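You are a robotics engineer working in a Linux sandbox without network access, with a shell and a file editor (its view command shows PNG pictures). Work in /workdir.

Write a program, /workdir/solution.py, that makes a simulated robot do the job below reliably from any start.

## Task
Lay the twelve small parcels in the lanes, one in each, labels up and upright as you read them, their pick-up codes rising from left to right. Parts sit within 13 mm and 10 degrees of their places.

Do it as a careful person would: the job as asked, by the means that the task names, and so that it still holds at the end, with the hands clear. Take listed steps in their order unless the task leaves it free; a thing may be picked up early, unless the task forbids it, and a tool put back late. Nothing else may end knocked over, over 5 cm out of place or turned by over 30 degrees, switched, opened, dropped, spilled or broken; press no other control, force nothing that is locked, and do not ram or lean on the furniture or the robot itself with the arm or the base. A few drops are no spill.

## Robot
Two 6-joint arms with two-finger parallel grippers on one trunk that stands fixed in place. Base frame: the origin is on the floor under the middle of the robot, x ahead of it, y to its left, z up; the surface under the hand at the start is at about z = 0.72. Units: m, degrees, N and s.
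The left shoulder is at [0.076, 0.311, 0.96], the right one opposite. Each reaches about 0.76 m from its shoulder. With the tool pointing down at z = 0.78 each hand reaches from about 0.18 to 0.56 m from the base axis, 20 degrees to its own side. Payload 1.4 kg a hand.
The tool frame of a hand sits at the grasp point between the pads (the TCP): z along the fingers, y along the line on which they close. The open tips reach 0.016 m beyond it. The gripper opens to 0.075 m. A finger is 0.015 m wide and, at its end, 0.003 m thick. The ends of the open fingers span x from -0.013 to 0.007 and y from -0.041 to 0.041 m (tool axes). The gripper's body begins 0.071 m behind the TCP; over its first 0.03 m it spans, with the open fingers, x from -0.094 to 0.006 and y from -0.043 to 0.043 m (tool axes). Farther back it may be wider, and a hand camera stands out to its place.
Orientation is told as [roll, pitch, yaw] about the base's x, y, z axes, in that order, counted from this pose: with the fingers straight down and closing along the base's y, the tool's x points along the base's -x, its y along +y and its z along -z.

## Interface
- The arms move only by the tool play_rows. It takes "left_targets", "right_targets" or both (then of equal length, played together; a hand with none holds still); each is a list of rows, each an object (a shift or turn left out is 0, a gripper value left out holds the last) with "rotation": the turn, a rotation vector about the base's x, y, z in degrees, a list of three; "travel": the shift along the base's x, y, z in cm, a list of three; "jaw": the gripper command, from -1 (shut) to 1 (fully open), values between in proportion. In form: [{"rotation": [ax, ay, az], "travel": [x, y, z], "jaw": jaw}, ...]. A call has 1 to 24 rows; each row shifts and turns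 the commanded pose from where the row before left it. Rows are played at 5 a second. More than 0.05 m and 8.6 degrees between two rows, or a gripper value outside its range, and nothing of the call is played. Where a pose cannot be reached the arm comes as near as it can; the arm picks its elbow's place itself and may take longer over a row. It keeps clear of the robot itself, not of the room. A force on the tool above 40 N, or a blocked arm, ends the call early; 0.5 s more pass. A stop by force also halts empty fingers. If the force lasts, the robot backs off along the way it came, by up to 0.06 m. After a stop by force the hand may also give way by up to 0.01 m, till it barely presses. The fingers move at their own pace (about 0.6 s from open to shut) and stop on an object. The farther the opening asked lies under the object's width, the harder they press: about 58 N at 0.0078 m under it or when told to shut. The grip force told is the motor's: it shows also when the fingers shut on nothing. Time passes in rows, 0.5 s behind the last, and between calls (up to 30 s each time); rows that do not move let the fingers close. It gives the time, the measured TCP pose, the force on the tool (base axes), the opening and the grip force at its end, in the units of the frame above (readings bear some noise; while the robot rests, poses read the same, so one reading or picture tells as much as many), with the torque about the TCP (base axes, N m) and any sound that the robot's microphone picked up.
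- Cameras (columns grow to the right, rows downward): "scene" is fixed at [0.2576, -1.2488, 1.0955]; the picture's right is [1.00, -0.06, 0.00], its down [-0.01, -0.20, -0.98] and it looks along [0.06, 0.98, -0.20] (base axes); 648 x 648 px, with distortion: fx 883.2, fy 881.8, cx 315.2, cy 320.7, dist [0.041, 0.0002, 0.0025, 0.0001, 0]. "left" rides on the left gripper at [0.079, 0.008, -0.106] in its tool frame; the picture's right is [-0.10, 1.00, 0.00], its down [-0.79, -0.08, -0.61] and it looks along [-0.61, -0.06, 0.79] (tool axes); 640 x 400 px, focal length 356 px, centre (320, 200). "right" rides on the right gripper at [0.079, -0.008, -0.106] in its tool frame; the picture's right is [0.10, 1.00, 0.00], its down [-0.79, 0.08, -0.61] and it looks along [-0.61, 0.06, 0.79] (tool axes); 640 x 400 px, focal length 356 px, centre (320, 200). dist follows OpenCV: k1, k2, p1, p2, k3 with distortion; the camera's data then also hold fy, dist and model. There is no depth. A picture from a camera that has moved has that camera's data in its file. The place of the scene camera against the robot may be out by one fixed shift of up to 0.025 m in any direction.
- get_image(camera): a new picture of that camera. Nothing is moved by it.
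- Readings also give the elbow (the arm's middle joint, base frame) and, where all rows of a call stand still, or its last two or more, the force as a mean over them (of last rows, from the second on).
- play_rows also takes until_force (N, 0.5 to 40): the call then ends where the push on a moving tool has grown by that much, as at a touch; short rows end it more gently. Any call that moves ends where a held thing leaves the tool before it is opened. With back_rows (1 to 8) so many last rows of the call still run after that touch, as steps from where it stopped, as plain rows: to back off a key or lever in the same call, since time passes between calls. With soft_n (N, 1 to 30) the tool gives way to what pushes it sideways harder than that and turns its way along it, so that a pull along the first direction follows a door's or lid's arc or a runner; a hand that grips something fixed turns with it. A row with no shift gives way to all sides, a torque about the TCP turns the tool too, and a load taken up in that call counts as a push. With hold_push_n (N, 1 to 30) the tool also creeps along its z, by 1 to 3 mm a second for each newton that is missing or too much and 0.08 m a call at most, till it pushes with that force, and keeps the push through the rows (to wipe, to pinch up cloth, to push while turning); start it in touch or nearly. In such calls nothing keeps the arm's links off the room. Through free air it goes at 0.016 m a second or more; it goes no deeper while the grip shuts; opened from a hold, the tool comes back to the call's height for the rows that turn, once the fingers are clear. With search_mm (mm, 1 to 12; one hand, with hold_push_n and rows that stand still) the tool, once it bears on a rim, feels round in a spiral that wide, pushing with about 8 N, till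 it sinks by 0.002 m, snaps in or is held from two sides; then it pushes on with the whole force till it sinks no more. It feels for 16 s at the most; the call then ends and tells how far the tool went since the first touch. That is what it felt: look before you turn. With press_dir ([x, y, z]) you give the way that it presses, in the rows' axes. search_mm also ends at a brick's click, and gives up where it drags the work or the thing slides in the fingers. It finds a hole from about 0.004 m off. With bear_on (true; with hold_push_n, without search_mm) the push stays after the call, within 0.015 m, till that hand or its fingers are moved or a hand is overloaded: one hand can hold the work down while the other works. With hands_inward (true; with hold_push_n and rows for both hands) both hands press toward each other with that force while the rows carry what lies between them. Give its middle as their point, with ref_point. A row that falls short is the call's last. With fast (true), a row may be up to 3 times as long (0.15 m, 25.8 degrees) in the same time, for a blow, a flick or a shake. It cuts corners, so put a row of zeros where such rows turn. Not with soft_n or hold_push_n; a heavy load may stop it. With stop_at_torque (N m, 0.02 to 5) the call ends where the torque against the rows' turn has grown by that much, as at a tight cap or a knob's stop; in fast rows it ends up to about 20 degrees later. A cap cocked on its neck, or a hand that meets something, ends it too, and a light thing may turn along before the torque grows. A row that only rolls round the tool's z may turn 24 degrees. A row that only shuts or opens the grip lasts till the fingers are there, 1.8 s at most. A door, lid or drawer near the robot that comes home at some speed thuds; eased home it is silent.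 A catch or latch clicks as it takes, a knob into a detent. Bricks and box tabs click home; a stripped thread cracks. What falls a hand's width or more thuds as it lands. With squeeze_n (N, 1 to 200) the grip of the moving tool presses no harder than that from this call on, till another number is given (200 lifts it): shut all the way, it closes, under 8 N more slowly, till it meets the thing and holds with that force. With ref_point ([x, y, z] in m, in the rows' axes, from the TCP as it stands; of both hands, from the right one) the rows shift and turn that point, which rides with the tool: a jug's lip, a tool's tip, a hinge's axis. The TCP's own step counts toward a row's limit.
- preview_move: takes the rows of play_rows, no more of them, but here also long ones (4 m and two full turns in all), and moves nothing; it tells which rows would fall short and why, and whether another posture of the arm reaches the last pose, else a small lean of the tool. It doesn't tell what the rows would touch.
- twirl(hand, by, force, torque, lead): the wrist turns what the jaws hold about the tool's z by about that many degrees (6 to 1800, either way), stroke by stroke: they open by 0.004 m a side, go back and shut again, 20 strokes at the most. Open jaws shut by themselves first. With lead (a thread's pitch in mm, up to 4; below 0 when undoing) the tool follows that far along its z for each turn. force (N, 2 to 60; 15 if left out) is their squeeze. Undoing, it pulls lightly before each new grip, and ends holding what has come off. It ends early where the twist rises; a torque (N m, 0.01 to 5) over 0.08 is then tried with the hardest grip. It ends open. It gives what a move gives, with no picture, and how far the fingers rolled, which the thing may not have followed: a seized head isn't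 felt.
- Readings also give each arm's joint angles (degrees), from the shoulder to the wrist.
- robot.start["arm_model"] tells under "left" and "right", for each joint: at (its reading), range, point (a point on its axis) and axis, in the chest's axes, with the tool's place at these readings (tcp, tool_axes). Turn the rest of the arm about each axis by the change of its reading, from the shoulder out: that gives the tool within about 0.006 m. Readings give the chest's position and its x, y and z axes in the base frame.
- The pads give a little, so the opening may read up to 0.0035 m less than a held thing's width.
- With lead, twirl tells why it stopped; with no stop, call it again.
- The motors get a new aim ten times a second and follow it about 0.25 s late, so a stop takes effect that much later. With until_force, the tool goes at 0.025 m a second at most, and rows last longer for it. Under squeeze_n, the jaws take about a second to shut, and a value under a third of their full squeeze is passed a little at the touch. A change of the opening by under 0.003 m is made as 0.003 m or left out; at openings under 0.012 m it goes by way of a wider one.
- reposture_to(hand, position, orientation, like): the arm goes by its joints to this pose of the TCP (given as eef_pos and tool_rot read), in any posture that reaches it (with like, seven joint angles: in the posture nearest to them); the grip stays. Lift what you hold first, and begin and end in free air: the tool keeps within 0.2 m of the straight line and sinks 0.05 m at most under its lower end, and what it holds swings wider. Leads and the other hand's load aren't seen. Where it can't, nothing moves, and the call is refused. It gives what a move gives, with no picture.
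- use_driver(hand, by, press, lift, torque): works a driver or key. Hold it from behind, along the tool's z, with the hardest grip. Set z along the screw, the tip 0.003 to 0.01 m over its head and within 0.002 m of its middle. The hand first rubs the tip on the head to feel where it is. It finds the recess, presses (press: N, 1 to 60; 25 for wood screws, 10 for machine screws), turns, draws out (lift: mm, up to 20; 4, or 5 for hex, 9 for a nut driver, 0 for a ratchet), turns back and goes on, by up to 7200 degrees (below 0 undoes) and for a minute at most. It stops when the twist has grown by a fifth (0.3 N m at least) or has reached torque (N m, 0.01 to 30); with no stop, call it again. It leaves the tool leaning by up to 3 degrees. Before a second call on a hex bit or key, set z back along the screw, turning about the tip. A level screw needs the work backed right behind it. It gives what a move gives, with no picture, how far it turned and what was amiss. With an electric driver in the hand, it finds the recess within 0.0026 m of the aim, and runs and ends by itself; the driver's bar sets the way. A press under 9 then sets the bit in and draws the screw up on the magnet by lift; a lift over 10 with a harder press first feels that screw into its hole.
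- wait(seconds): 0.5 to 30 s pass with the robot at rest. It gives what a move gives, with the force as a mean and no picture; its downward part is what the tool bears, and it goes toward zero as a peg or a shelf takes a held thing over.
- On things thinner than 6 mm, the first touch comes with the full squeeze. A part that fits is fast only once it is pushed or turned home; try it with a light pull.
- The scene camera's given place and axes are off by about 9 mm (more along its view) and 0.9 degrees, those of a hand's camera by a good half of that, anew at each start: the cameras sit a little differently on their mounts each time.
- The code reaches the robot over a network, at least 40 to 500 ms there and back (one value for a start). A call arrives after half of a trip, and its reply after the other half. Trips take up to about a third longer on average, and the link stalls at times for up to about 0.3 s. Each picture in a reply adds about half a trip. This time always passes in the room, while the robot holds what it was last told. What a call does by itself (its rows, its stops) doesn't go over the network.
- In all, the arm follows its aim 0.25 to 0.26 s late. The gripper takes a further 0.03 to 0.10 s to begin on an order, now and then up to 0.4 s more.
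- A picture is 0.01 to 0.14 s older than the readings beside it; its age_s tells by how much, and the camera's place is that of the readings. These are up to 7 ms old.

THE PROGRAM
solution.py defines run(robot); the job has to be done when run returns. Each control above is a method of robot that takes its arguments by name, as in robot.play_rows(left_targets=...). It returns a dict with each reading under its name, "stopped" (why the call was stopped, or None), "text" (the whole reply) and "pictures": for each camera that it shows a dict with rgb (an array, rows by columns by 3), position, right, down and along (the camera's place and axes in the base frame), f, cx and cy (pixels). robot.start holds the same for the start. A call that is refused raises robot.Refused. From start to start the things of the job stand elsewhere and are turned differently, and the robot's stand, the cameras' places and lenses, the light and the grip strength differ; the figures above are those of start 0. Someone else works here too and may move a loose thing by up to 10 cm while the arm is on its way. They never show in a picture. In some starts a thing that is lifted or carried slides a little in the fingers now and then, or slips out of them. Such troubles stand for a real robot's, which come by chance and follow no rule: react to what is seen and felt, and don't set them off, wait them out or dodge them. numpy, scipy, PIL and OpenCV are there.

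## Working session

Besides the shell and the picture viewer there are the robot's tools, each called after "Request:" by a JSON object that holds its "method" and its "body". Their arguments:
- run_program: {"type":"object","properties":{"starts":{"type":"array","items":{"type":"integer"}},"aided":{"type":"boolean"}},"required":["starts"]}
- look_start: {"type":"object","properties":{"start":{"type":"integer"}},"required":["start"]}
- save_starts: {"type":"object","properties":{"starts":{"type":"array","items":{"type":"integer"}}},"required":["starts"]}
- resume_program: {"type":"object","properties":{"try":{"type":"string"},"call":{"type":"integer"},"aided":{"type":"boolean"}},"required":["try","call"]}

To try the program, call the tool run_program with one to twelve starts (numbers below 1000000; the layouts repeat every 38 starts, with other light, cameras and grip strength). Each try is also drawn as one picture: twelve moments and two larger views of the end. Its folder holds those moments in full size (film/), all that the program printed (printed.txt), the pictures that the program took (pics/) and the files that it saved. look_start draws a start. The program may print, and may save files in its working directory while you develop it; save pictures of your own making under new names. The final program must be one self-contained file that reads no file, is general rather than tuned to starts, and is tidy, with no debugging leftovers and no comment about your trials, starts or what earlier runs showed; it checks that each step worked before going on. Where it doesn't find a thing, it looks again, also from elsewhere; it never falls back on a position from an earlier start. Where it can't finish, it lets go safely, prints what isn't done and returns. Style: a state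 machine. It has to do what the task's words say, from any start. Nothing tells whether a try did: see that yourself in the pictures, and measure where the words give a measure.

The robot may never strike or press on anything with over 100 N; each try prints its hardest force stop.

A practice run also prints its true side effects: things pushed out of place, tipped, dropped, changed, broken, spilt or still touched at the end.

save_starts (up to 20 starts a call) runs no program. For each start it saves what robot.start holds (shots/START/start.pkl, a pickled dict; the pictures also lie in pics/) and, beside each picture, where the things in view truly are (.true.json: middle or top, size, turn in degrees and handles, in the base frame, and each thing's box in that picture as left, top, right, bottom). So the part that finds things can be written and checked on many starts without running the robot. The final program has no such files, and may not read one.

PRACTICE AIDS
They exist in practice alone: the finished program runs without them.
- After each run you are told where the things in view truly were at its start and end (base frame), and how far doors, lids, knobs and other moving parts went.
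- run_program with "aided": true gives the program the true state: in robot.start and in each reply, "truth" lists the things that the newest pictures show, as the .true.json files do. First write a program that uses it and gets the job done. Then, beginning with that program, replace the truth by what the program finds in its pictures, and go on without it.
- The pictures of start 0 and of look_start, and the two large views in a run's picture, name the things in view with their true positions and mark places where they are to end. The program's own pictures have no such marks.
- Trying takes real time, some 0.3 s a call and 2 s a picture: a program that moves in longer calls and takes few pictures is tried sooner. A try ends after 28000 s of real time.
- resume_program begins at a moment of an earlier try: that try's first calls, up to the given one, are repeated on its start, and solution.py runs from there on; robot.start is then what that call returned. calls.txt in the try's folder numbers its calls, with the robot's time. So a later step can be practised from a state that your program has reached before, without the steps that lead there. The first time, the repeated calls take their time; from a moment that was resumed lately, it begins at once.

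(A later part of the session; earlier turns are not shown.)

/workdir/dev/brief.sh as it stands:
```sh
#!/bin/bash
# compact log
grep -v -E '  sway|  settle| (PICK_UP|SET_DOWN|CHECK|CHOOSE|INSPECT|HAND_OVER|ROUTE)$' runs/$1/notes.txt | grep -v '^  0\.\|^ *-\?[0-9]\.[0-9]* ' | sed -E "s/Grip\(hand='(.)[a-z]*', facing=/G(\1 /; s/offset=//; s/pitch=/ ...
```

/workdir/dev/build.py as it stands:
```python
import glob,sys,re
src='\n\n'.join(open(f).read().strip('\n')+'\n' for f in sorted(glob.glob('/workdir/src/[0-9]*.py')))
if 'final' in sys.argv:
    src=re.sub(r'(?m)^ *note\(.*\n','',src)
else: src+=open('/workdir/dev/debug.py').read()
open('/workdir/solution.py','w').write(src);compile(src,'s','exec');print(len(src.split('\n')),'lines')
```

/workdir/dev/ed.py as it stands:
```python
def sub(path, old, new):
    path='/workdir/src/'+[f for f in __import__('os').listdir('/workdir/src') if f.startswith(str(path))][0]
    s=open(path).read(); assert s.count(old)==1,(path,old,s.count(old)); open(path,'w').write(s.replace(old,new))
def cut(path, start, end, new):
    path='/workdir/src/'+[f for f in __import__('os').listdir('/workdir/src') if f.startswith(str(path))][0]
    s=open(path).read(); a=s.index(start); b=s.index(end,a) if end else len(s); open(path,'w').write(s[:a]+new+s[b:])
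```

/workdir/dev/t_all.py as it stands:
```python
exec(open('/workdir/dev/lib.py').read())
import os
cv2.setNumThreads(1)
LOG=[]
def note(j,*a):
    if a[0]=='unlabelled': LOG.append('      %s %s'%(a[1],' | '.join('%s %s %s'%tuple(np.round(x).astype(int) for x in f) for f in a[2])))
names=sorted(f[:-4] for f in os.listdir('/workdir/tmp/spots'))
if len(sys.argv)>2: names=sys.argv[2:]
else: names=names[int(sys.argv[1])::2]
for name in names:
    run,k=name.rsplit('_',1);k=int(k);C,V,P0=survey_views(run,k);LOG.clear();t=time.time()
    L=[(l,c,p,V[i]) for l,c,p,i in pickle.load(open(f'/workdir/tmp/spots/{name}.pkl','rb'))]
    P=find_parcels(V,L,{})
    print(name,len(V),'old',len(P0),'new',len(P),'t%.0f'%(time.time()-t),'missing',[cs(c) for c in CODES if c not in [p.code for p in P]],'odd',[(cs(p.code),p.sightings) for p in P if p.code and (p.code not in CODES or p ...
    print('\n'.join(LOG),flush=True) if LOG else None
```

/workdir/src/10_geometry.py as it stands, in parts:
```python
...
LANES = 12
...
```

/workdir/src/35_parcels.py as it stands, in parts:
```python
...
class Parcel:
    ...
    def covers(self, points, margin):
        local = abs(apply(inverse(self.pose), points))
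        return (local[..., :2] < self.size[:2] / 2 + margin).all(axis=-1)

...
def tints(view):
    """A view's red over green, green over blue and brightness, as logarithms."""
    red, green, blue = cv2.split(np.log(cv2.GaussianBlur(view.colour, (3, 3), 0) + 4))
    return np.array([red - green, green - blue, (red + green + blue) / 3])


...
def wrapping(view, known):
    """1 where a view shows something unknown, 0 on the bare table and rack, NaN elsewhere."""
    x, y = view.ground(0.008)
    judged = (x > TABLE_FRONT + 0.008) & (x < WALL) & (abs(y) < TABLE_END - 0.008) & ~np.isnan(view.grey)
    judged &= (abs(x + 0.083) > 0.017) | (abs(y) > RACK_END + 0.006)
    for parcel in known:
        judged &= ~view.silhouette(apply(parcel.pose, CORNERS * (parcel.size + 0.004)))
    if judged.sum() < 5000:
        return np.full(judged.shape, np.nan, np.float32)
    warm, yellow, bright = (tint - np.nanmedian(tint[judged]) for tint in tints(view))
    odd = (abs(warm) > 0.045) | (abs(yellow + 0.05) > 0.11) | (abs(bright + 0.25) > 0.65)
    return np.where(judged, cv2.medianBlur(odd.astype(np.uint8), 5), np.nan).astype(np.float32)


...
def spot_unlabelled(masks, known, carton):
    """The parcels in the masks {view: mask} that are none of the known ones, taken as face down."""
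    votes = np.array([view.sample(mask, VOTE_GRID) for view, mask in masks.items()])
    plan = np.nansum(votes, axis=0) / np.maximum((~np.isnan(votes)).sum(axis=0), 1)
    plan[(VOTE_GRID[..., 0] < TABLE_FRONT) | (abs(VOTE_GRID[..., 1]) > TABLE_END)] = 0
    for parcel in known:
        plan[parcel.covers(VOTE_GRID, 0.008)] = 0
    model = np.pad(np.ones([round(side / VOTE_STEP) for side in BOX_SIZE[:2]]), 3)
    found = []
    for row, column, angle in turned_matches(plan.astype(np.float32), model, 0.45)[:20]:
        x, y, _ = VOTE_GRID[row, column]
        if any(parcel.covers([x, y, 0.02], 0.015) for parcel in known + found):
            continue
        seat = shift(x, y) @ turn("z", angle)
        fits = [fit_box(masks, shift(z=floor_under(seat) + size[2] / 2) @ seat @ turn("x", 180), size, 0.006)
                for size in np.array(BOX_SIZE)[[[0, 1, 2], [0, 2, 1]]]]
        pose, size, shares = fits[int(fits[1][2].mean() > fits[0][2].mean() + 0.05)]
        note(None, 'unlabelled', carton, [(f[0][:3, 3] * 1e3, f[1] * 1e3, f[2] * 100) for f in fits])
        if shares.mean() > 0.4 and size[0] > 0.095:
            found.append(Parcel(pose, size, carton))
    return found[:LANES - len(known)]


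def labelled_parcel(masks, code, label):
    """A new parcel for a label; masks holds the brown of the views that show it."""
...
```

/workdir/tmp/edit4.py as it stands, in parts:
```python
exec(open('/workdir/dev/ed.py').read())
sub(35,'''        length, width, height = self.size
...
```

View /workdir/tmp/a.png

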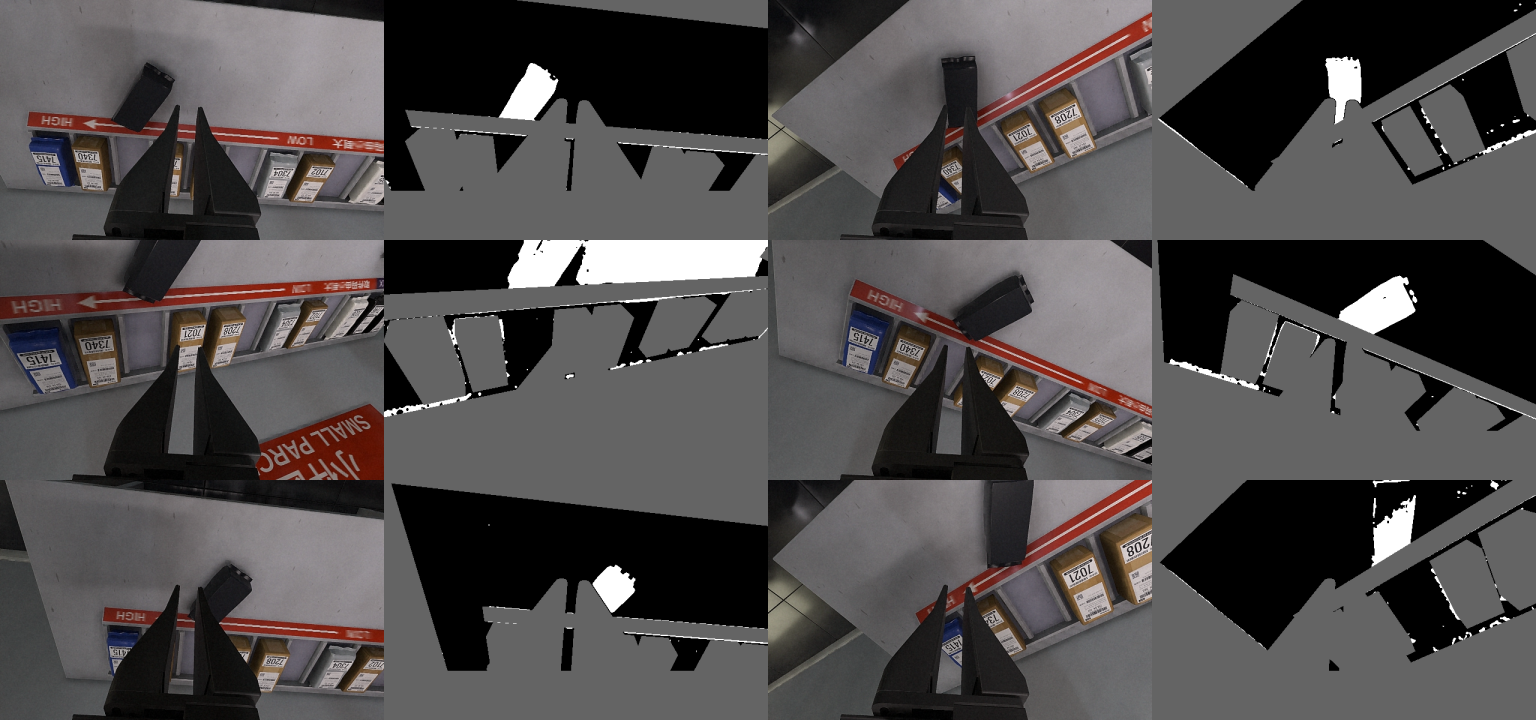

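```bash
cd /workdir && cat > tmp/e.py <<'EOF'
exec(open('/workdir/dev/ed.py').read())
sub(35,'''    warm, yellow, bright = (tint - np.nanmedian(tint[judged]) for tint in tints(view))
    odd = (abs(warm) > 0.045) | (abs(yellow + 0.05) > 0.11) | (abs(bright + 0.25) > 0.65)
''','''    warm, yellow, bright = (tint - np.nanpercentile(tint[judged], rank)
                            for tint, rank in zip(tints(view), (50, 50, 85)))
    odd = (abs(warm) > 0.045) | (abs(yellow + 0.05) > 0.11) | (abs(bright + 0.33) > 0.62)
''')
sub(35,'''        if any(parcel.covers([x, y, 0.02], 0.015) for parcel in known + found):
''','''        if angle >= 180 or any(parcel.covers([x, y, 0.02], 0.015) for parcel in known + found):
''')
sub(35,'''            found.append(Parcel(pose, size, carton))
    return found[:LANES - len(known)]
''','''            found.append(Parcel(pose, size, carton))
        if len(known + found) == LANES:
            break
    return found
''')
EOF
python tmp/e.py; python dev/t_all.py 0 013_start13_4 013_start13_6 013_start8_0;  python dev/build.py; rm -rf tmp/src_v4; cp -r src tmp/src_v4
```

```text
013_start13_4 84 old 11 new 12 t6 missing ['7053'] odd []
      False [-144 -232   20] [113  51  40] [90 70] | [-144 -232   20] [113  51  41] [90 70]
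013_start13_6 84 old 11 new 12 t6 missing ['7053'] odd []
      False [-148 -242   21] [114  51  41] [86 73] | [-147 -242   21] [114  50  42] [86 73]
013_start8_0 28 old 12 new 12 t2 missing ['7102', '7208'] odd []
      True [-218  200   15] [113  50  30] [88 91] | [-218  201   16] [112  48  32] [85 90]
      True [-200 -114   21] [117  48  42] [93 91] | [-200 -114   22] [116  47  43] [92 91]
1996 lines
```

Request:
{"method": "run_program", "body": {"starts": [25,18]}}

```text
start 25: the program ran to its end; ended at 930 s after 511 calls; force stops 0; side effects: none; picture: runs/014_start25/film.png
truly, at the start (base frame, m): 
truly, at the end (base frame, m): small parcel middle [0.619, 0.443, 0.749], turned -91.0 degrees; small parcel middle [0.619, 0.372, 0.75], turned -90.0 degrees; small parcel middle [0.615, 0.3, 0.746], turned -91.0 degrees; small parcel middle [0.617, 0.229, 0.753], turned -89.0 degrees; small parcel middle [0.618, 0.157, 0.747], turned -90.0 degrees; small parcel middle [0.619, 0.085, 0.75], turned -90.0 degrees; small parcel middle [0.617, 0.012, 0.747], turned -90.0 degrees; small parcel middle [0.617, -0.058, 0.753], turned -90.0 degrees; small parcel middle [0.617, -0.128, 0.751], turned -90.0 degrees; small parcel middle [0.616, -0.202, 0.746], turned -90.0 degrees; small parcel middle [0.615, -0.273, 0.749], turned -91.0 degrees; small parcel middle [0.613, -0.345, 0.751], turned -90.0 degrees; door lever middle [0.239, 0.872, 1.021], turned to -0.0 degrees (shut 0.0, open 40.0)
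truly, parts that move: door lever turns from 0 (shut) to 40 (open) degrees: -0 at the start, -0 to -0 on the way, -0 at the end
All parcels lie in their lanes.

start 18: the program ran to its end; ended at 805 s after 477 calls; force stops 0; side effects: none; picture: runs/014_start18/film.png
truly, at the start (base frame, m): 
truly, at the end (base frame, m): small parcel middle [0.621, 0.494, 0.749], turned -90.0 degrees; small parcel middle [0.618, 0.423, 0.75], turned -90.0 degrees; small parcel middle [0.618, 0.351, 0.746], turned -90.0 degrees; small parcel middle [0.617, 0.277, 0.753], turned -90.0 degrees; small parcel middle [0.619, 0.207, 0.747], turned -90.0 degrees; small parcel middle [0.619, 0.134, 0.75], turned -90.0 degrees; small parcel middle [0.618, 0.063, 0.747], turned -89.0 degrees; small parcel middle [0.618, -0.01, 0.753], turned -91.0 degrees; small parcel middle [0.616, -0.08, 0.751], turned -90.0 degrees; small parcel middle [0.619, -0.155, 0.746], turned -89.0 degrees; small parcel middle [0.615, -0.224, 0.749], turned -91.0 degrees; small parcel middle [0.612, -0.297, 0.751], turned -90.0 degrees
All parcels lie in their lanes.
```

```bash
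cd /workdir; bash dev/brief.sh 014_start18 | head -150
```

```text
 0 0 0.0 ORIENT
 3 3 2.0 SURVEY
 47 60 42.7 calibration True [ 0.629 0.106 0.957 0.01 0.004 0.001 0.177 -1.416 1.58 1.871 -0.23 1.35 -2.658 1.563 -1.28 -0.769 -0.002 -0.003 0.003 0.07 -0.444 -0.191 -0.0
 47 74 42.7 unlabelled True [(([-176.6, 186.5, 14.9]), array([111.5, 50.6, 29.7]), array([94.8, 90.9])), (array([-176.8, 186.6, 15.1]), array([111.4, 49.8, 30.3]), array(
 47 75 42.7 unlabelled True [(([-191.2, -76.8, 21.8]), array([116.1, 47.7, 43.5]), array([80.6, 87. ])), (array([-191.2, -77. , 22.2]), array([115.9, 47.1, 44.4]), array(
 57 104 82.2 unlabelled True [(([-176.6, 186.7, 14.8]), array([111.7, 50.9, 29.7]), array([94.7, 91.5])), (array([-176.8, 186.7, 15.1]), array([111.6, 50.3, 30.1]), array
 57 105 82.2 unlabelled True [(([-191.3, -77.1, 22. ]), array([115.9, 48.2, 43.9]), array([82.5, 86.8])), (array([-191.4, -77.2, 22.3]), array([115.7, 47.7, 44.5]), array
 57 105 82.2 parcels 12 
 7012 n=5 [-193. -172.7 16.7] yaw 1.3 tilt 0 [124. 56. 33.3]
 7021c n=4 [ 0.6 -179.6 29.6] yaw -0.2 tilt 0 [116. 52. 35.2]
 7035 n=4 [-194.6 91.1 13.7] yaw -13.9 tilt 0 [124. 56. 27.3]
 7053 n=5 [-199.4 -427.1 20.3] yaw -64.5 tilt 0 [124. 56. 40.7]
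 7120 n=3 [-168.3 442.1 17.6] yaw 27.0 tilt 0 [124. 56. 35.2]
 7146 n=5 [ -0.1 324.6 26.8] yaw -0.1 tilt 0 [124. 56. 29.7]
 7280 n=5 [-188.9 306.3 18.1] yaw -0.5 tilt 0 [124. 56. 36.1]
 7304 n=4 [-1.5 35.1 26. ] yaw -0.2 tilt 0 [124. 56. 28.]
 7340c n=6 [-189.9 -287.3 16.4] yaw 162.5 tilt 0 [116. 52. 32.8]
 7415 n=6 [-212.3 1.9 19.4] yaw 7.0 tilt 0 [124. 56. 38.8]
 ?c n=0 [-176.6 186.7 14.8] yaw 168.6 tilt 180 [111.7 50.9 29.7]
 ?c n=0 [-191.3 -77.1 22. ] yaw 1.4 tilt 180 [115.9 48.2 43.9]
 57 106 82.2 move None [-0.177 0.187 0.015] 169 G(l 180, 0.025, -10) False
 59 114 93.0 box [95.6 99.5] [-0.1 -0.1 -0. -0. -0. 0.3]
 62 117 98.4 shut [ 1.7 -1. -0.4 -0. 0.2 0.1] 0.0517 20.3
 66 131 110.5 read [((0.92), 7102, ([ 34.2, 4.6, 1.2, 0.6, -0.4, -179.7]))]
 66 131 110.5 grasp [ 2.9 -0.8 -1.1 0.8 -0.6 1.6] -0.025
 69 137 117.0 taken [-0.5 0.3 -1.2 -0.1 0.2 0. ] 0.0517 0.0517
 73 146 126.5 onward 6.2484 [-0.004 -0.324 0.012] 0.0
 75 151 131.1 held [ 0.3 0.1 -0.7 -0.1 -0.3 0.3] 0.0517
 77 155 134.9 down [ 0.5 0.6 1.2 -0.1 -0.3 0. ] [0.7, 0.1, -0.1]
 80 158 137.6 label [ 1.3 -0.2 -0.4 0.3 1.5 0.6]
 80 159 137.6 move None [-0.191 -0.077 0.022] 1 G(l 0, 0.025, -10) False
 83 166 147.2 box [97. 99.9] [-2.2 -0.5 -0. 0. 0. -0.5]
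 88 172 154.5 shut [-0.6 -0.1 -2.5 0.3 0.1 -0.3] 0.0498 22.6
 93 185 167.4 read [((0.92), 7208, ([-34.2, -2.5, 1.4, -0. , -0.4, -0.5]))]
 93 185 167.4 grasp [ 2.2 -1. -0.5 0.2 1.4 0.4] -0.0256
 96 192 174.3 taken [ 0.8 -0.2 -1.2 0.2 0.1 0.1] 0.0498 0.0498
 100 200 183.5 onward 2.2825 [-0.165 -0.072 0. ] 15.0
 102 206 188.4 held [ 0.5 0.2 -0.4 -0.2 -0. 0.3] 0.0498
 104 209 192.3 down [-1.1 -0.1 -0.6 -0.1 0. -0.1] [-0.1, -0.5, 0.5]
 107 212 195.0 label [-0.4 0.1 -1.4 -0.2 0.4 0.2]
 107 214 195.0 move 7035 [-0.195 0.091 0.014] -14 G(l 0, 0.0, -26) (([-0.004, 0.252, 0.012]), 0)
 110 221 204.4 label [-1.1 0.8 0.5 -0.8 0.3 0.2]
 113 225 210.1 shut [ 0.3 -0.2 -0.1 0.1 0.2 0.1] 0.0546 21.7
 116 230 215.0 held [ 0.2 -0.8 0.3 -0.4 -0.1 0.1] 0.0546
 118 234 218.7 down [-0.3 0.4 -0.1 0.1 -0.1 0.1] [-0.8, 0.0, -0.9]
 121 236 221.8 label [ 0.7 0.7 1.5 -0.7 -0.2 0.1]
 121 238 221.8 move 7415 [-0.212 0.002 0.019] 7 G(r 0, 0.0, -26) (([-0.004, -0.396, 0.012]), 0)
 124 245 231.7 label [ 0.6 1.6 -0.2 -0.5 -0.6 0.3]
 127 249 237.1 shut [-1.7 -1.7 -3. -0. 0.3 0.4] 0.0538 21.6
 132 257 244.0 held [ 0.8 0.8 -0.1 -0.2 -0.3 -0.3] 0.0538
 137 267 252.2 down [-0.3 -0.8 -0.8 -0.2 -0.1 -0.1] [-2.0, -0.1, -0.2]
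 140 271 255.1 label [-2.5 -0.7 -2. -0.1 0.1 -0.3]
 140 272 255.1 move 7012 [-0.193 -0.173 0.017] 1 G(l 0, 0.0, -34) (([-0.004, 0.396, 0.012]), 0)
 143 280 265.0 label [-1.9 -0.5 -1.8 -1.1 -0.5 -0.2]
 146 285 270.6 shut [ 0.6 -0.1 -2.1 -0.3 -0.3 -0.1] 0.0517 21.9
 149 293 277.1 held [ 2.7 -0. -1.3 -0.8 -0.5 -0.2] 0.0517
 151 298 280.9 down [-0.5 0.2 0.1 -0.1 0. -0.1] [-1.1, 0.1, 0.3]
 154 301 283.8 label [ 2. 1.2 0.7 -1.5 -0.4 -0.2]
 154 303 283.8 move 7146 [-0. 0.325 0.027] 0 G(l 0, 0.0, -34) (([-0.004, -0.036, 0.012]), 0)
 156 306 287.6 label [-1. 0.2 -0.3 1.3 -0.1 -0.2]
 159 310 293.1 shut [-0.5 -0.6 0. -0.1 0.4 0.1] 0.0508 22.0
 162 318 298.2 held [ 0.6 -0.8 0. 1.6 -0. -0.4] 0.0508
 164 322 302.1 down [-1. 0.6 -1.5 -0. -0. 0.3] [-1.5, 1.2, -0.4]
 167 326 305.0 label [-0.6 -0.8 0.5 1.7 -0.2 0.3]
 167 328 305.0 move 7208 [-0.165 -0.072 0.022] 15 G(l 0, 0.0, -42) (([-0.004, -0.108, 0.012]), 0)
 169 332 309.6 label False
 171 335 312.5 label False
 171 335 312.5 SURVEY
 215 408 356.3 parcels 12 
 7012 n=4 [ 0.2 394.4 28.3] yaw -0.2 tilt 0 [124. 52.7 32.7]
 7021c n=2 [ 1.4 -179.5 29.6] yaw -0.0 tilt 0 [116. 52. 35.2]
 7035 n=2 [ -2.9 251.4 26.2] yaw -0.3 tilt 0 [124. 55.6 28.3]
 7053 n=4 [-198.8 -426.9 20.4] yaw -64.5 tilt 0 [124. 56. 40.8]
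 7102c n=3 [ -2.6 -324.4 26.8] yaw 0.1 tilt 0 [111.7 52.7 29.7]
 7120 n=6 [-168. 442. 17.6] yaw 27.1 tilt 0 [124. 56. 35.1]
 7146 n=2 [ -4. -35. 26.9] yaw 0.3 tilt 0 [124. 51.8 29.8]
 7208c n=2 [-222.9 -77.3 21.5] yaw 15.6 tilt 0 [115.9 50.8 43. ]
 7280 n=4 [-188.9 305.7 18.1] yaw -0.6 tilt 0 [124. 56. 36.1]
 7304 n=1 [-1.7 36.9 26. ] yaw 0.1 tilt 0 [124. 56. 28.]
 7340c n=4 [-189.6 -287.1 16.4] yaw 162.4 tilt 0 [116. 52. 32.8]
 7415 n=4 [ -8.3 -396.2 30.8] yaw -0.1 tilt 0 [124. 54.8 37.7]
 215 410 356.3 move 7208 [-0.223 -0.077 0.022] 16 G(l 0, 0.0, -42) (([-0.004, -0.108, 0.012]), 0)
 217 420 373.2 label [-1.4 -2.7 -1.8 0.4 0.2 -0.2]
 223 427 382.0 shut [-0.7 -0.7 0.1 -0.1 0.2 0.2] 0.0498 23.0
 226 434 387.1 held [ 0.7 0.1 -1.6 0.7 -0. -0.1] 0.0498
 228 439 390.8 down [-0. 0.8 0.1 0. 0.1 -0.1] [0.1, 0.5, -1.2]
 231 443 393.8 label [-1.2 -0.9 0. 0.3 0.2 -0.4]
 231 445 393.8 move 7021 [ 0.001 -0.179 0.03 ] 0 G(r 0, 0.0, -42) (([-0.145, 0.048, 0. ]), 75)
 234 455 405.2 label [-1.2 1.8 -0.4 -0.1 0.5 0.2]
 237 460 410.6 shut [ 1.1 -0.3 -0.1 0.4 0.3 0.2] 0.0498 21.5
 240 468 415.6 held [ 2. 0.9 -0.2 -0.1 0.2 -0.3] 0.0498
 243 474 420.6 down [-0.6 0. 1.3 -0.2 0.1 0. ] [-0.4, -0.8, -0.3]
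 246 477 424.1 label [-0.5 -0.6 1.4 0.4 -0.1 -0.4]
 246 479 424.1 move 7021 [-0.144 0.047 0.018] 75 G(l 0, 0.0, -26) (([-0.004, 0.324, 0.012]), 0)
 249 489 435.7 label [-2.9 0.2 -0.8 0.5 -0.3 0.1]
 253 495 442.2 shut [-0.1 0.6 -2.3 -0.3 -0.4 -0.3] 0.0498 22.7
 256 502 448.3 held [ 1.5 0. 0. 0.3 -0.3 0.3] 0.0498
 262 510 456.6 down [-0.5 0.3 -0.1 0. 0.2 -0. ] [0.2, -0.4, -0.3]
 265 514 459.7 label [ 2. 1.8 0.7 -0.1 0.6 0.4]
 265 517 459.7 move 7280 [-0.189 0.306 0.018] -1 G(l 0, 0.0, 0) (([-0.165, 0.072, 0. ]), 60)
 267 521 465.1 label [ 0.3 2.2 -0.3 -0.7 -0.2 0.3]
 270 526 470.5 shut [-0.9 0.3 -1.7 0. 0.4 0. ] 0.0546 22.9
 273 534 475.8 held [-0.5 -0. 0.4 -0.2 0.1 0.1] 0.0546
 276 539 480.8 down [ 0.7 -0. 2.2 0. 0.1 -0.1] [-0.2, 0.1, -0.1]
 279 542 483.5 label [-1.7 1.4 0. -0.6 -0.2 1.6]
 279 544 483.5 move 7280 [-0.168 0.072 0.018] 62 G(r 0, 0.0, -42) (([-0.004, -0.18 , 0.012]), 0)
 282 554 494.1 label [ 2.3 3.5 0.4 -0.5 0.4 0.4]
 285 558 499.7 shut [-2.3 2. -1.2 0.3 0.2 0.1] 0.0546 23.2
 288 566 504.4 held [ 1. 0.1 -0.1 -0.8 -0.1 -0. ] 0.0546
 295 577 513.9 down [ 0.3 0.5 -0.2 0.1 -0.2 -0. ] [-0.2, -0.6, -1.0]
 298 580 516.8 label [-0.9 2. -0.8 -1. 0.2 -0.1]
 298 583 516.8 move 7102 [-0.003 -0.324 0.027] 0 G(r 0, 0.0, -34) (([-0.145, 0. , 0. ]), 75)
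 300 588 522.2 label [-1. 1.1 -0.9 0.1 0.5 0.4]
 303 593 527.6 shut [-1.2 -0.3 -1.9 -0. -0.2 0.3] 0.0514 23.6
 306 601 532.5 held [ 1.3 0.2 -0.7 0.2 -0.1 -0.1] 0.0514
 309 607 537.6 down [ 1.2 0.4 1.8 0.1 -0.2 0. ] [0.0, 0.2, -0.7]
 312 611 540.7 label [ 0.7 -1.3 2. 0.4 -0.3 0.1]
 312 613 540.7 move 7102 [-0.144 0. 0.015] 75 G(l 0, 0.0, -26) (([-0.004, 0.108, 0.012]), 0)
 315 624 552.1 label [-2.7 1. 0.1 0.1 -0.1 -0. ]
 321 631 561.3 shut [-0.7 0.7 -3.3 0.5 -0. -0.2] 0.0517 22.3
 324 639 567.0 held [ 0.4 0.1 0.4 -0.3 -0.4 0.3] 0.0517
 327 644 571.9 down [-0.9 1.3 0.4 0.4 0.4 0.2] [-1.3, 0.5, -0.2]
 330 648 575.0 label [ 0.4 -0.9 0.5 0. 0.1 0. ]
 330 651 575.0 move 7340 [-0.19 -0.287 0.016] 162 G(r 180, 0.0, 0) (([-0.165, -0.288, 0. ]), -60)
 333 659 584.7 label [-0.2 -1. -0.7 -0. -0.2 0.2]
 336 663 590.1 shut [-0.6 -0.1 -1.4 -0. 0. -0.2] 0.0517 23.0
 339 672 596.8 held [-0.2 0.1 -0.7 -0.2 -0. 0. ] 0.0517
 342 678 601.9 down [-0.9 -0.7 -0.4 -0.3 0.3 -0.2] [-0.4, -1.0, 1.3]
 345 681 605.0 label [ 0.4 -1.2 -0. -0.5 0.3 -0.1]
 345 682 605.0 move 7340 [-0.166 -0.289 0.016] -60 G(r 0, 0.0, -34) (([-0.004, -0.324, 0.012]), 0)
 348 691 613.7 label [ 2.1 -0.6 1.3 -0.1 -0. 0.1]
 351 696 619.3 shut [-0.5 -1. -1.9 0. -0.1 0.2] 0.0517 22.5
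 354 703 624.2 held [ 0.6 1. -0.3 -0.1 0.1 -0.3] 0.0517
 356 708 627.9 down [-0.5 0.1 -1.6 0.1 0.3 0.2] [-0.2, -0.7, -1.1]
 359 711 631.1 label [-1. 1.7 -1.2 0.3 0.6 0. ]
 359 714 631.1 move 7053 [-0.199 -0.427 0.02 ] -65 G(r 0, 0.0, 0) (([-0.165, -0.216, 0. ]), -60)
 361 719 637.5 label [ 0.6 -0.1 -1. -0.9 1. -0.2]
 364 725 643.1 shut [ 0.2 0.2 -1.1 0.1 0.1 0. ] 0.0517 22.3
 367 732 647.2 held [ 0.1 -0.1 -1.5 -0.5 0.4 0.1] 0.0517
 369 736 651.2 down [-0.1 1. 0.5 -0.1 -0.1 -0.1] [1.3, -0.4, 1.8]
 372 739 653.9 label [-0.5 -0.6 0.2 -1.1 -0. -0.1]
 372 740 653.9 move 7053 [-0.166 -0.216 0.02 ] -60 G(l 0, 0.0, -26) (([-0.004, 0.18 , 0.012]), 0)
 375 749 664.9 label [ 0.8 -2.9 -0.4 -0.5 -0.3 -0.4]
 378 754 670.2 shut [ 0.6 -1. -0.6 -0.2 -0. 0.1] 0.0517 22.7
 381 762 675.8 held [-0. -0.7 -0.6 -0.1 -0.3 -0.2] 0.0517
 383 766 679.5 down [ 0.5 0.3 0.3 -0.1 -0.2 -0. ] [-2.5, -0.1, -0.2]
 386 770 682.5 label [ 0.1 -0.6 0.9 -0.5 -0.2 -0.2]
 386 773 682.5 move 7304 [-0.002 0.037 0.026] 0 G(l 0, 0.0, -26) (([-0.165, -0.12 , 0. ]), 0)
 388 779 688.0 label [-0.6 -0.5 0.5 0.2 0.5 -0. ]
 391 783 693.4 shut [-1.2 0.3 -1.2 -0.2 0.3 -0.1] 0.0508 21.8
```

Request:
{"method": "run_program", "body": {"starts": [27,29,30,31,34,36,37,8,16,23,13,17]}}

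```text
start 27: the program ran to its end; ended at 736 s after 423 calls; force stops 0; side effects: none; picture: runs/015_start27/film.png
truly, at the start (base frame, m): small parcel middle [0.321, -0.132, 0.737], turned 29.0 degrees; small parcel middle [0.52, -0.08, 0.75], turned -90.0 degrees; small parcel middle [0.335, 0.209, 0.734], turned 90.0 degrees; small parcel middle [0.318, -0.362, 0.741], turned -144.0 degrees; small parcel middle [0.333, 0.291, 0.735], turned 93.0 degrees; small parcel middle [0.314, 0.56, 0.738], turned -152.0 degrees; small parcel middle [0.52, 0.424, 0.747], turned -90.0 degrees; small parcel middle [0.315, 0.02, 0.741], turned 89.0 degrees; small parcel middle [0.324, 0.403, 0.739], turned 130.0 degrees; small parcel middle [0.52, 0.136, 0.746], turned -90.0 degrees; small parcel middle [0.354, -0.251, 0.737], turned 93.0 degrees; small parcel middle [0.332, 0.105, 0.739], turned -97.0 degrees
truly, at the end (base frame, m): small parcel middle [0.516, 0.495, 0.749], turned -90.0 degrees; small parcel middle [0.517, 0.423, 0.75], turned -90.0 degrees; small parcel middle [0.515, 0.351, 0.746], turned -90.0 degrees; small parcel middle [0.517, 0.28, 0.753], turned -90.0 degrees; small parcel middle [0.519, 0.208, 0.747], turned -90.0 degrees; small parcel middle [0.517, 0.135, 0.75], turned -90.0 degrees; small parcel middle [0.515, 0.063, 0.747], turned -90.0 degrees; small parcel middle [0.515, -0.009, 0.753], turned -90.0 degrees; small parcel middle [0.515, -0.081, 0.751], turned -90.0 degrees; small parcel middle [0.517, -0.153, 0.746], turned -90.0 degrees; small parcel middle [0.515, -0.225, 0.749], turned -90.0 degrees; small parcel middle [0.515, -0.298, 0.751], turned -90.0 degrees
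truly, parts that move: door lever turns from 0 (shut) to 40 (open) degrees: -0 at the start, -0 to -0 on the way, -0 at the end
All parcels lie in their lanes.

start 29: the program ran to its end; ended at 722 s after 395 calls; force stops 0; side effects: none; picture: runs/015_start29/film.png
truly, at the start (base frame, m): 
truly, at the end (base frame, m): small parcel middle [0.515, 0.544, 0.749], turned -90.0 degrees; small parcel middle [0.516, 0.472, 0.75], turned -90.0 degrees; small parcel middle [0.516, 0.4, 0.746], turned -90.0 degrees; small parcel middle [0.515, 0.328, 0.753], turned -90.0 degrees; small parcel middle [0.518, 0.257, 0.747], turned -90.0 degrees; small parcel middle [0.517, 0.184, 0.75], turned -90.0 degrees; small parcel middle [0.514, 0.112, 0.747], turned -90.0 degrees; small parcel middle [0.515, 0.039, 0.753], turned -90.0 degrees; small parcel middle [0.514, -0.031, 0.751], turned -91.0 degrees; small parcel middle [0.518, -0.105, 0.746], turned -90.0 degrees; small parcel middle [0.514, -0.174, 0.749], turned -90.0 degrees; small parcel middle [0.515, -0.247, 0.751], turned -90.0 degrees
All parcels lie in their lanes.

start 30: the program ran to its end; ended at 868 s after 523 calls; force stops 0; side effects: none; picture: runs/015_start30/film.png
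truly, at the start (base frame, m): 
truly, at the end (base frame, m): small parcel middle [0.619, 0.344, 0.749], turned -88.0 degrees; small parcel middle [0.617, 0.272, 0.75], turned -90.0 degrees; small parcel middle [0.616, 0.202, 0.746], turned -91.0 degrees; small parcel middle [0.616, 0.131, 0.753], turned -90.0 degrees; small parcel middle [0.615, 0.061, 0.747], turned -90.0 degrees; small parcel middle [0.619, -0.015, 0.75], turned -91.0 degrees; small parcel middle [0.618, -0.085, 0.747], turned -90.0 degrees; small parcel middle [0.617, -0.158, 0.753], turned -90.0 degrees; small parcel middle [0.617, -0.231, 0.751], turned -91.0 degrees; small parcel middle [0.619, -0.302, 0.746], turned -90.0 degrees; small parcel middle [0.618, -0.374, 0.749], turned -91.0 degrees; small parcel middle [0.617, -0.446, 0.751], turned -90.0 degrees; door lever middle [0.239, 0.772, 1.021], turned to -0.0 degrees (shut 0.0, open 40.0)
truly, parts that move: door lever turns from 0 (shut) to 40 (open) degrees: -0 at the start, -0 to -0 on the way, -0 at the end
All parcels lie in their lanes.

start 31: the program ran to its end; ended at 691 s after 391 calls; force stops 0; side effects: none; picture: runs/015_start31/film.png
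truly, at the start (base frame, m): 
truly, at the end (base frame, m): small parcel middle [0.517, 0.396, 0.749], turned -90.0 degrees; small parcel middle [0.515, 0.323, 0.75], turned -90.0 degrees; small parcel middle [0.515, 0.249, 0.746], turned -90.0 degrees; small parcel middle [0.517, 0.179, 0.753], turned -90.0 degrees; small parcel middle [0.52, 0.107, 0.747], turned -90.0 degrees; small parcel middle [0.517, 0.036, 0.75], turned -90.0 degrees; small parcel middle [0.517, -0.037, 0.747], turned -90.0 degrees; small parcel middle [0.517, -0.108, 0.753], turned -90.0 degrees; small parcel middle [0.517, -0.182, 0.751], turned -89.0 degrees; small parcel middle [0.52, -0.254, 0.746], turned -89.0 degrees; small parcel middle [0.515, -0.325, 0.749], turned -90.0 degrees; small parcel middle [0.515, -0.396, 0.751], turned -90.0 degrees
truly, parts that move: door lever turns from 0 (shut) to 40 (open) degrees: -0 at the start, -0 to -0 on the way, -0 at the end
All parcels lie in their lanes.

start 34: the program ran to its end; ended at 881 s after 446 calls; force stops 0; side effects: none; picture: runs/015_start34/film.png
truly, at the start (base frame, m): 
truly, at the end (base frame, m): small parcel middle [0.619, 0.494, 0.749], turned -90.0 degrees; small parcel middle [0.616, 0.424, 0.75], turned -90.0 degrees; small parcel middle [0.616, 0.352, 0.746], turned -90.0 degrees; small parcel middle [0.616, 0.277, 0.753], turned -90.0 degrees; small parcel middle [0.618, 0.206, 0.747], turned -90.0 degrees; small parcel middle [0.618, 0.135, 0.75], turned -90.0 degrees; small parcel middle [0.616, 0.063, 0.747], turned -90.0 degrees; small parcel middle [0.617, -0.009, 0.753], turned -90.0 degrees; small parcel middle [0.62, -0.08, 0.751], turned -92.0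 degrees; small parcel middle [0.619, -0.153, 0.746], turned -91.0 degrees; small parcel middle [0.617, -0.224, 0.749], turned -90.0 degrees; small parcel middle [0.618, -0.297, 0.751], turned -90.0 degrees
truly, parts that move: door lever turns from 0 (shut) to 40 (open) degrees: -0 at the start, -0 to -0 on the way, -0 at the end
All parcels lie in their lanes.

start 36: the program ran to its end; ended at 936 s after 512 calls; force stops 0; side effects: none; picture: runs/015_start36/film.png
truly, at the start (base frame, m): 
truly, at the end (base frame, m): small parcel middle [0.619, 0.445, 0.749], turned -90.0 degrees; small parcel middle [0.616, 0.373, 0.75], turned -90.0 degrees; small parcel middle [0.619, 0.301, 0.746], turned -90.0 degrees; small parcel middle [0.617, 0.228, 0.753], turned -90.0 degrees; small parcel middle [0.618, 0.155, 0.747], turned -90.0 degrees; small parcel middle [0.619, 0.085, 0.75], turned -90.0 degrees; small parcel middle [0.617, 0.011, 0.747], turned -91.0 degrees; small parcel middle [0.617, -0.057, 0.753], turned -90.0 degrees; small parcel middle [0.619, -0.131, 0.751], turned -92.0 degrees; small parcel middle [0.619, -0.204, 0.746], turned -91.0 degrees; small parcel middle [0.616, -0.275, 0.749], turned -90.0 degrees; small parcel middle [0.619, -0.348, 0.751], turned -88.0 degrees; door lever middle [0.239, 0.872, 1.021], turned to -0.0 degrees (shut 0.0, open 40.0)
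truly, parts that move: door lever turns from 0 (shut) to 40 (open) degrees: -0 at the start, -0 to -0 on the way, -0 at the end
All parcels lie in their lanes.

start 37: the program ran to its end; ended at 888 s after 511 calls; force stops 0; side effects: none; picture: runs/015_start37/film.png
truly, at the start (base frame, m): 
truly, at the end (base frame, m): small parcel middle [0.621, 0.445, 0.749], turned -90.0 degrees; small parcel middle [0.618, 0.372, 0.75], turned -90.0 degrees; small parcel middle [0.618, 0.299, 0.746], turned -91.0 degrees; small parcel middle [0.62, 0.227, 0.753], turned -88.0 degrees; small parcel middle [0.62, 0.156, 0.747], turned -90.0 degrees; small parcel middle [0.622, 0.085, 0.75], turned -90.0 degrees; small parcel middle [0.617, 0.012, 0.747], turned -90.0 degrees; small parcel middle [0.617, -0.057, 0.753], turned -90.0 degrees; small parcel middle [0.618, -0.13, 0.751], turned -91.0 degrees; small parcel middle [0.619, -0.203, 0.746], turned -90.0 degrees; small parcel middle [0.617, -0.275, 0.749], turned -90.0 degrees; small parcel middle [0.615, -0.347, 0.751], turned -90.0 degrees; door lever middle [0.239, 0.872, 1.021], turned to -0.0 degrees (shut 0.0, open 40.0)
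truly, parts that move: door lever turns from 0 (shut) to 40 (open) degrees: -0 at the start, -0 to -0 on the way, -0 at the end
All parcels lie in their lanes.

start 8: the program ran to its end; ended at 1141 s after 619 calls; force stops 0; side effects: none; picture: runs/015_start8/film.png
truly, at the start (base frame, m): 
truly, at the end (base frame, m): small parcel middle [0.618, 0.443, 0.749], turned -89.0 degrees; small parcel middle [0.619, 0.372, 0.75], turned -90.0 degrees; small parcel middle [0.619, 0.3, 0.746], turned -90.0 degrees; small parcel middle [0.616, 0.229, 0.753], turned -89.0 degrees; small parcel middle [0.619, 0.156, 0.747], turned -90.0 degrees; small parcel middle [0.619, 0.086, 0.75], turned -90.0 degrees; small parcel middle [0.619, 0.011, 0.747], turned -90.0 degrees; small parcel middle [0.617, -0.058, 0.753], turned -90.0 degrees; small parcel middle [0.615, -0.13, 0.751], turned -90.0 degrees; small parcel middle [0.619, -0.202, 0.746], turned -90.0 degrees; small parcel middle [0.613, -0.274, 0.749], turned -90.0 degrees; small parcel middle [0.616, -0.346, 0.751], turned -90.0 degrees
truly, parts that move: door lever turns from 0 (shut) to 40 (open) degrees: -0 at the start, -0 to -0 on the way, -0 at the end
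PICK_UP ended early: stopped in row 5 (right hand): the held thing left the tool; the commanded pose is now the measured one
PICK_UP ended early: stopped in row 7 (left hand): the held thing left the tool; the commanded pose is now the measured one
PICK_UP ended early: stopped in row 5 (left hand): the held thing left the tool; the commanded pose is now the measured one
All parcels lie in their lanes.

start 16: the program ran to its end; ended at 709 s after 382 calls; force stops 0; side effects: none; picture: runs/015_start16/film.png
truly, at the start (base frame, m): 
truly, at the end (base frame, m): small parcel middle [0.518, 0.494, 0.749], turned -90.0 degrees; small parcel middle [0.517, 0.423, 0.75], turned -90.0 degrees; small parcel middle [0.516, 0.35, 0.746], turned -90.0 degrees; small parcel middle [0.515, 0.278, 0.753], turned -90.0 degrees; small parcel middle [0.52, 0.206, 0.747], turned -90.0 degrees; small parcel middle [0.517, 0.136, 0.75], turned -90.0 degrees; small parcel middle [0.517, 0.062, 0.747], turned -91.0 degrees; small parcel middle [0.517, -0.01, 0.753], turned -90.0 degrees; small parcel middle [0.516, -0.081, 0.751], turned -90.0 degrees; small parcel middle [0.517, -0.155, 0.746], turned -90.0 degrees; small parcel middle [0.525, -0.225, 0.749], turned -90.0 degrees; small parcel middle [0.516, -0.296, 0.751], turned -90.0 degrees
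All parcels lie in their lanes.

start 23: the program ran to its end; ended at 717 s after 407 calls; force stops 0; side effects: none; picture: runs/015_start23/film.png
truly, at the start (base frame, m): 
truly, at the end (base frame, m): small parcel middle [0.567, 0.344, 0.749], turned -90.0 degrees; small parcel middle [0.565, 0.273, 0.75], turned -90.0 degrees; small parcel middle [0.566, 0.129, 0.753], turned -90.0 degrees; small parcel middle [0.564, 0.057, 0.747], turned -90.0 degrees; small parcel middle [0.567, -0.015, 0.75], turned -90.0 degrees; small parcel middle [0.564, -0.085, 0.747], turned -90.0 degrees; small parcel middle [0.567, -0.158, 0.753], turned -90.0 degrees; small parcel middle [0.57, -0.231, 0.751], turned -91.0 degrees; small parcel middle [0.569, -0.302, 0.746], turned -90.0 degrees; small parcel middle [0.566, -0.375, 0.749], turned -91.0 degrees; small parcel middle [0.566, -0.447, 0.751], turned -91.0 degrees; door lever middle [0.189, 0.772, 1.021], turned to -0.0 degrees (shut 0.0, open 40.0)
truly, parts that move: door lever turns from 0 (shut) to 40 (open) degrees: -0 at the start, -0 to -0 on the way, -0 at the end
All parcels lie in their lanes.

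start 13: the program ran to its end; ended at 1492 s after 847 calls; force stops 0; side effects: none; picture: runs/015_start13/film.png
truly, at the start (base frame, m): 
truly, at the end (base frame, m): small parcel middle [0.616, 0.393, 0.749], turned -90.0 degrees; small parcel middle [0.617, 0.321, 0.75], turned -90.0 degrees; small parcel middle [0.619, 0.251, 0.746], turned -90.0 degrees; small parcel middle [0.618, 0.18, 0.753], turned -91.0 degrees; small parcel middle [0.619, 0.105, 0.747], turned -90.0 degrees; small parcel middle [0.619, 0.034, 0.75], turned -90.0 degrees; small parcel middle [0.618, -0.038, 0.747], turned -90.0 degrees; small parcel middle [0.615, -0.108, 0.753], turned -91.0 degrees; small parcel middle [0.615, -0.182, 0.751], turned -91.0 degrees; small parcel middle [0.617, -0.253, 0.746], turned -89.0 degrees; small parcel middle [0.615, -0.325, 0.749], turned -90.0 degrees; small parcel middle [0.617, -0.396, 0.751], turned -90.0 degrees; door lever middle [0.239, 0.822, 1.021], turned to -0.0 degrees (shut 0.0, open 40.0)
truly, parts that move: door lever turns from 0 (shut) to 40 (open) degrees: -0 at the start, -0 to -0 on the way, -0 at the end
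SET_DOWN ended early: stopped in row 7 (right hand): the held thing left the tool; the commanded pose is now the measured one
PICK_UP ended early: stopped in row 7 (right hand): the held thing left the tool; the commanded pose is now the measured one
PICK_UP ended early: stopped in row 5 (right hand): the held thing left the tool; the commanded pose is now the measured one
SET_DOWN ended early: stopped in row 4 (left hand): the held thing left the tool; the commanded pose is now the measured one
SET_DOWN ended early: stopped in row 7 (left hand): the held thing left the tool; the commanded pose is now the measured one
PICK_UP ended early: stopped in row 6 (right hand): the held thing left the tool; the commanded pose is now the measured one
SET_DOWN ended early: stopped in row 5 (left hand): the held thing left the tool; the commanded pose is now the measured one
PICK_UP ended early: stopped in row 7 (left hand): the held thing left the tool; the commanded pose is now the measured one
All parcels lie in their lanes.

start 17: the program ran to its end; ended at 736 s after 412 calls; force stops 0; side effects: none; picture: runs/015_start17/film.png
truly, at the start (base frame, m): 
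truly, at the end (base frame, m): small parcel middle [0.52, 0.395, 0.749], turned -90.0 degrees; small parcel middle [0.516, 0.322, 0.75], turned -90.0 degrees; small parcel middle [0.518, 0.25, 0.746], turned -90.0 degrees; small parcel middle [0.514, 0.179, 0.753], turned -90.0 degrees; small parcel middle [0.516, 0.107, 0.747], turned -90.0 degrees; small parcel middle [0.518, 0.034, 0.75], turned -90.0 degrees; small parcel middle [0.516, -0.038, 0.747], turned -90.0 degrees; small parcel middle [0.517, -0.108, 0.753], turned -90.0 degrees; small parcel middle [0.517, -0.18, 0.751], turned -91.0 degrees; small parcel middle [0.52, -0.252, 0.746], turned -90.0 degrees; small parcel middle [0.524, -0.326, 0.749], turned -91.0 degrees; small parcel middle [0.516, -0.397, 0.751], turned -91.0 degrees; door lever middle [0.139, 0.822, 1.021], turned to -0.0 degrees (shut 0.0, open 40.0)
truly, parts that move: door lever turns from 0 (shut) to 40 (open) degrees: -0 at the start, -0 to -0 on the way, -0 at the end
All parcels lie in their lanes.
```

```bash
cd /workdir; for r in 16 17; do echo == $r; bash dev/brief.sh 015_start$r | grep -A7 'move 7340' | cut -c1-150;  bash dev/brief.sh 015_start$r | grep '^ 7340'; done; for r in 014_start25 014_start18 015_start{27,29,30,31,34,36,37,8,16,23,13,17}; do echo $r moves $(grep -c ' move ' runs/$r/notes.txt) surveys $(grep -c 'SURVEY' runs/$r/notes.txt) recover $(grep -c 'RECOVER' runs/$r/notes.txt) missed $(grep -c missed runs/$r/notes.txt) jam $(grep -c ' jam ' runs/$r/notes.txt) heldFalse $(grep -c 'held False' runs/$r/notes.txt) labelFalse $(grep -c 'label False' runs/$r/notes.txt) odd $(grep -c '^   !' runs/$r/notes.txt); done
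```

```text
== 16
 176 498 340.3 move 7340 [-0.205 -0.293 0.017] 176 G(r 180, 0.0, 0) (([-0.185, -0.288, 0. ]), 90)
 179 506 349.6 label [-0.6 -0.8 0.1 0. 0.1 0.1]
 182 510 356.0 shut [ 0.5 0.2 -1.9 -0.3 -0. -0.4] 0.0517 21.9
 185 517 361.6 held [-0. 0.2 -0.4 -0.4 0. 0.3] 0.0517
 188 526 367.2 down [-0. -0.7 1.4 0. -0.2 -0.1] [-0.5, 1.0, -0.3]
 191 529 370.2 label [-0.6 0.8 -0.4 0.3 0.4 0.3]
 191 531 370.2 move 7340 [-0.186 -0.289 0.017] 90 G(r 0, 0.0, -10) (([-0.004, -0.324, 0.012]), 0)
 194 538 379.5 label [ 1.2 0.5 0.1 1.1 -0.3 0.2]
 197 542 385.5 shut [ 1.6 -0.3 -0.8 0. -0.2 0.1] 0.0517 21.0
 200 551 391.2 held [-0.2 0.1 0.4 0.6 -0.2 -0.4] 0.0517
 203 557 396.6 down [-0.8 0.2 0.2 0.1 0.3 0.3] [-0.8, -0.8, -1.0]
 206 560 399.9 label [-1.2 0.8 -0.4 0.8 0. 0.3]
 206 562 399.9 move 7053 [-0.156 -0.444 0.02 ] -77 G(r 180, 0.0, 0) (([-0.145, -0.24 , 0. ]), -90)
 208 568 407.3 label [ 0.8 0.2 -0.2 -0.1 -1.1 -0.1]
 7340 n=4 [-205.5 -292.9 16.7] yaw 176.4 tilt 0 [124. 56. 33.3]
 7340 n=3 [ -4.4 -325. 28.4] yaw -0.2 tilt 0 [124. 52.7 32.8]
== 17
 201 549 375.7 move 7340 [-0.187 -0.294 0.017] 171 G(r 180, 0.0, 0) (([-0.145, -0.24 , 0. ]), 90)
 204 556 383.9 label [ 0.6 -0.8 0.3 -0.1 0.3 0.2]
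 208 562 391.1 shut [-1.2 -0.8 -2.5 -0.1 0.5 0.1] 0.0517 23.0
 211 570 396.5 held [-0.3 0.1 0.8 -0.2 0.1 -0.2] 0.0517
 214 575 401.9 down [-1.2 -1.1 -0.6 0.1 0.2 0.3] [-0.3, 0.0, 0.5]
 217 578 404.8 label [-1.7 1.3 0.4 0.1 0.5 0.1]
 217 580 404.8 move 7340 [-0.146 -0.242 0.017] 90 G(r 0, 0.0, -10) (([-0.004, -0.324, 0.012]), 0)
 220 586 413.7 label [ 1.7 0.2 0.3 1. -0.4 0.1]
 223 591 419.5 shut [ 1.1 1.3 -2.1 0.3 -0.2 -0.3] 0.0517 22.7
 226 598 425.1 held [ 0.2 0. 1.3 0.4 -0.1 0.3] 0.0517
 229 605 430.6 down [ 4.4 -0.2 8. -0.1 -1. -0.1] [0.0, -0.9, 5.3]
 232 608 433.7 label [ 3. -0.3 3.2 0.7 -8.1 0.5]
 232 608 433.7 missed [4. 0.1]
 232 610 433.7 move 7340 [ 0.002 -0.324 0.036] 0 G(r 0, 0.0, -26) (([-0.004, -0.324, 0.012]), 0)
 234 615 438.8 label [-3.3 -0.7 -0.8 -0.2 0.8 -0.1]
 237 620 444.7 shut [ 1.5 -1.1 -0.5 0.1 0.1 0. ] 0.0517 24.1
 240 625 447.9 held [ 0.7 0.7 0.9 -0.2 -0.2 0.1] 0.0517
 243 630 453.1 down [-1.1 -0.4 -0.7 0.1 0.2 -0. ] [-1.1, 0.0, -1.5]
 246 633 456.2 label [-4.5 -0.2 0. 0.5 0.6 0.1]
 246 638 456.2 move 7021 [ 0.001 -0.179 0.029] 0 G(r 0, 0.0, -18) (([-0.165, 0. , 0. ]), 0)
 248 642 461.3 label [-1. -1.3 2.1 0.2 0.4 0. ]
 7340 n=5 [-186.9 -294.2 16.6] yaw 170.5 tilt 0 [124. 56. 33.3]
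 7340 n=4 [ -5.8 -326.1 28.7] yaw -0.2 tilt 0 [124. 52.7 33.3]
014_start25 moves 22 surveys 3 recover 0 missed 0 jam 0 heldFalse 0 labelFalse 2 odd 0
014_start18 moves 21 surveys 3 recover 0 missed 0 jam 0 heldFalse 0 labelFalse 2 odd 0
015_start27 moves 20 surveys 2 recover 0 missed 0 jam 0 heldFalse 0 labelFalse 0 odd 0
015_start29 moves 19 surveys 2 recover 0 missed 0 jam 0 heldFalse 1 labelFalse 0 odd 0
015_start30 moves 23 surveys 3 recover 0 missed 0 jam 0 heldFalse 2 labelFalse 0 odd 0
015_start31 moves 18 surveys 2 recover 0 missed 0 jam 0 heldFalse 1 labelFalse 1 odd 0
015_start34 moves 21 surveys 2 recover 0 missed 0 jam 0 heldFalse 0 labelFalse 0 odd 0
015_start36 moves 23 surveys 3 recover 0 missed 0 jam 0 heldFalse 2 labelFalse 2 odd 0
015_start37 moves 24 surveys 3 recover 0 missed 0 jam 0 heldFalse 0 labelFalse 2 odd 0
015_start8 moves 25 surveys 5 recover 3 missed 0 jam 0 heldFalse 1 labelFalse 0 odd 3
015_start16 moves 18 surveys 2 recover 0 missed 0 jam 0 heldFalse 1 labelFalse 0 odd 0
015_start23 moves 19 surveys 2 recover 0 missed 0 jam 0 heldFalse 1 labelFalse 0 odd 0
015_start13 moves 29 surveys 10 recover 8 missed 0 jam 0 heldFalse 3 labelFalse 0 odd 8
015_start17 moves 19 surveys 2 recover 0 missed 1 jam 0 heldFalse 1 labelFalse 1 odd 0
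```

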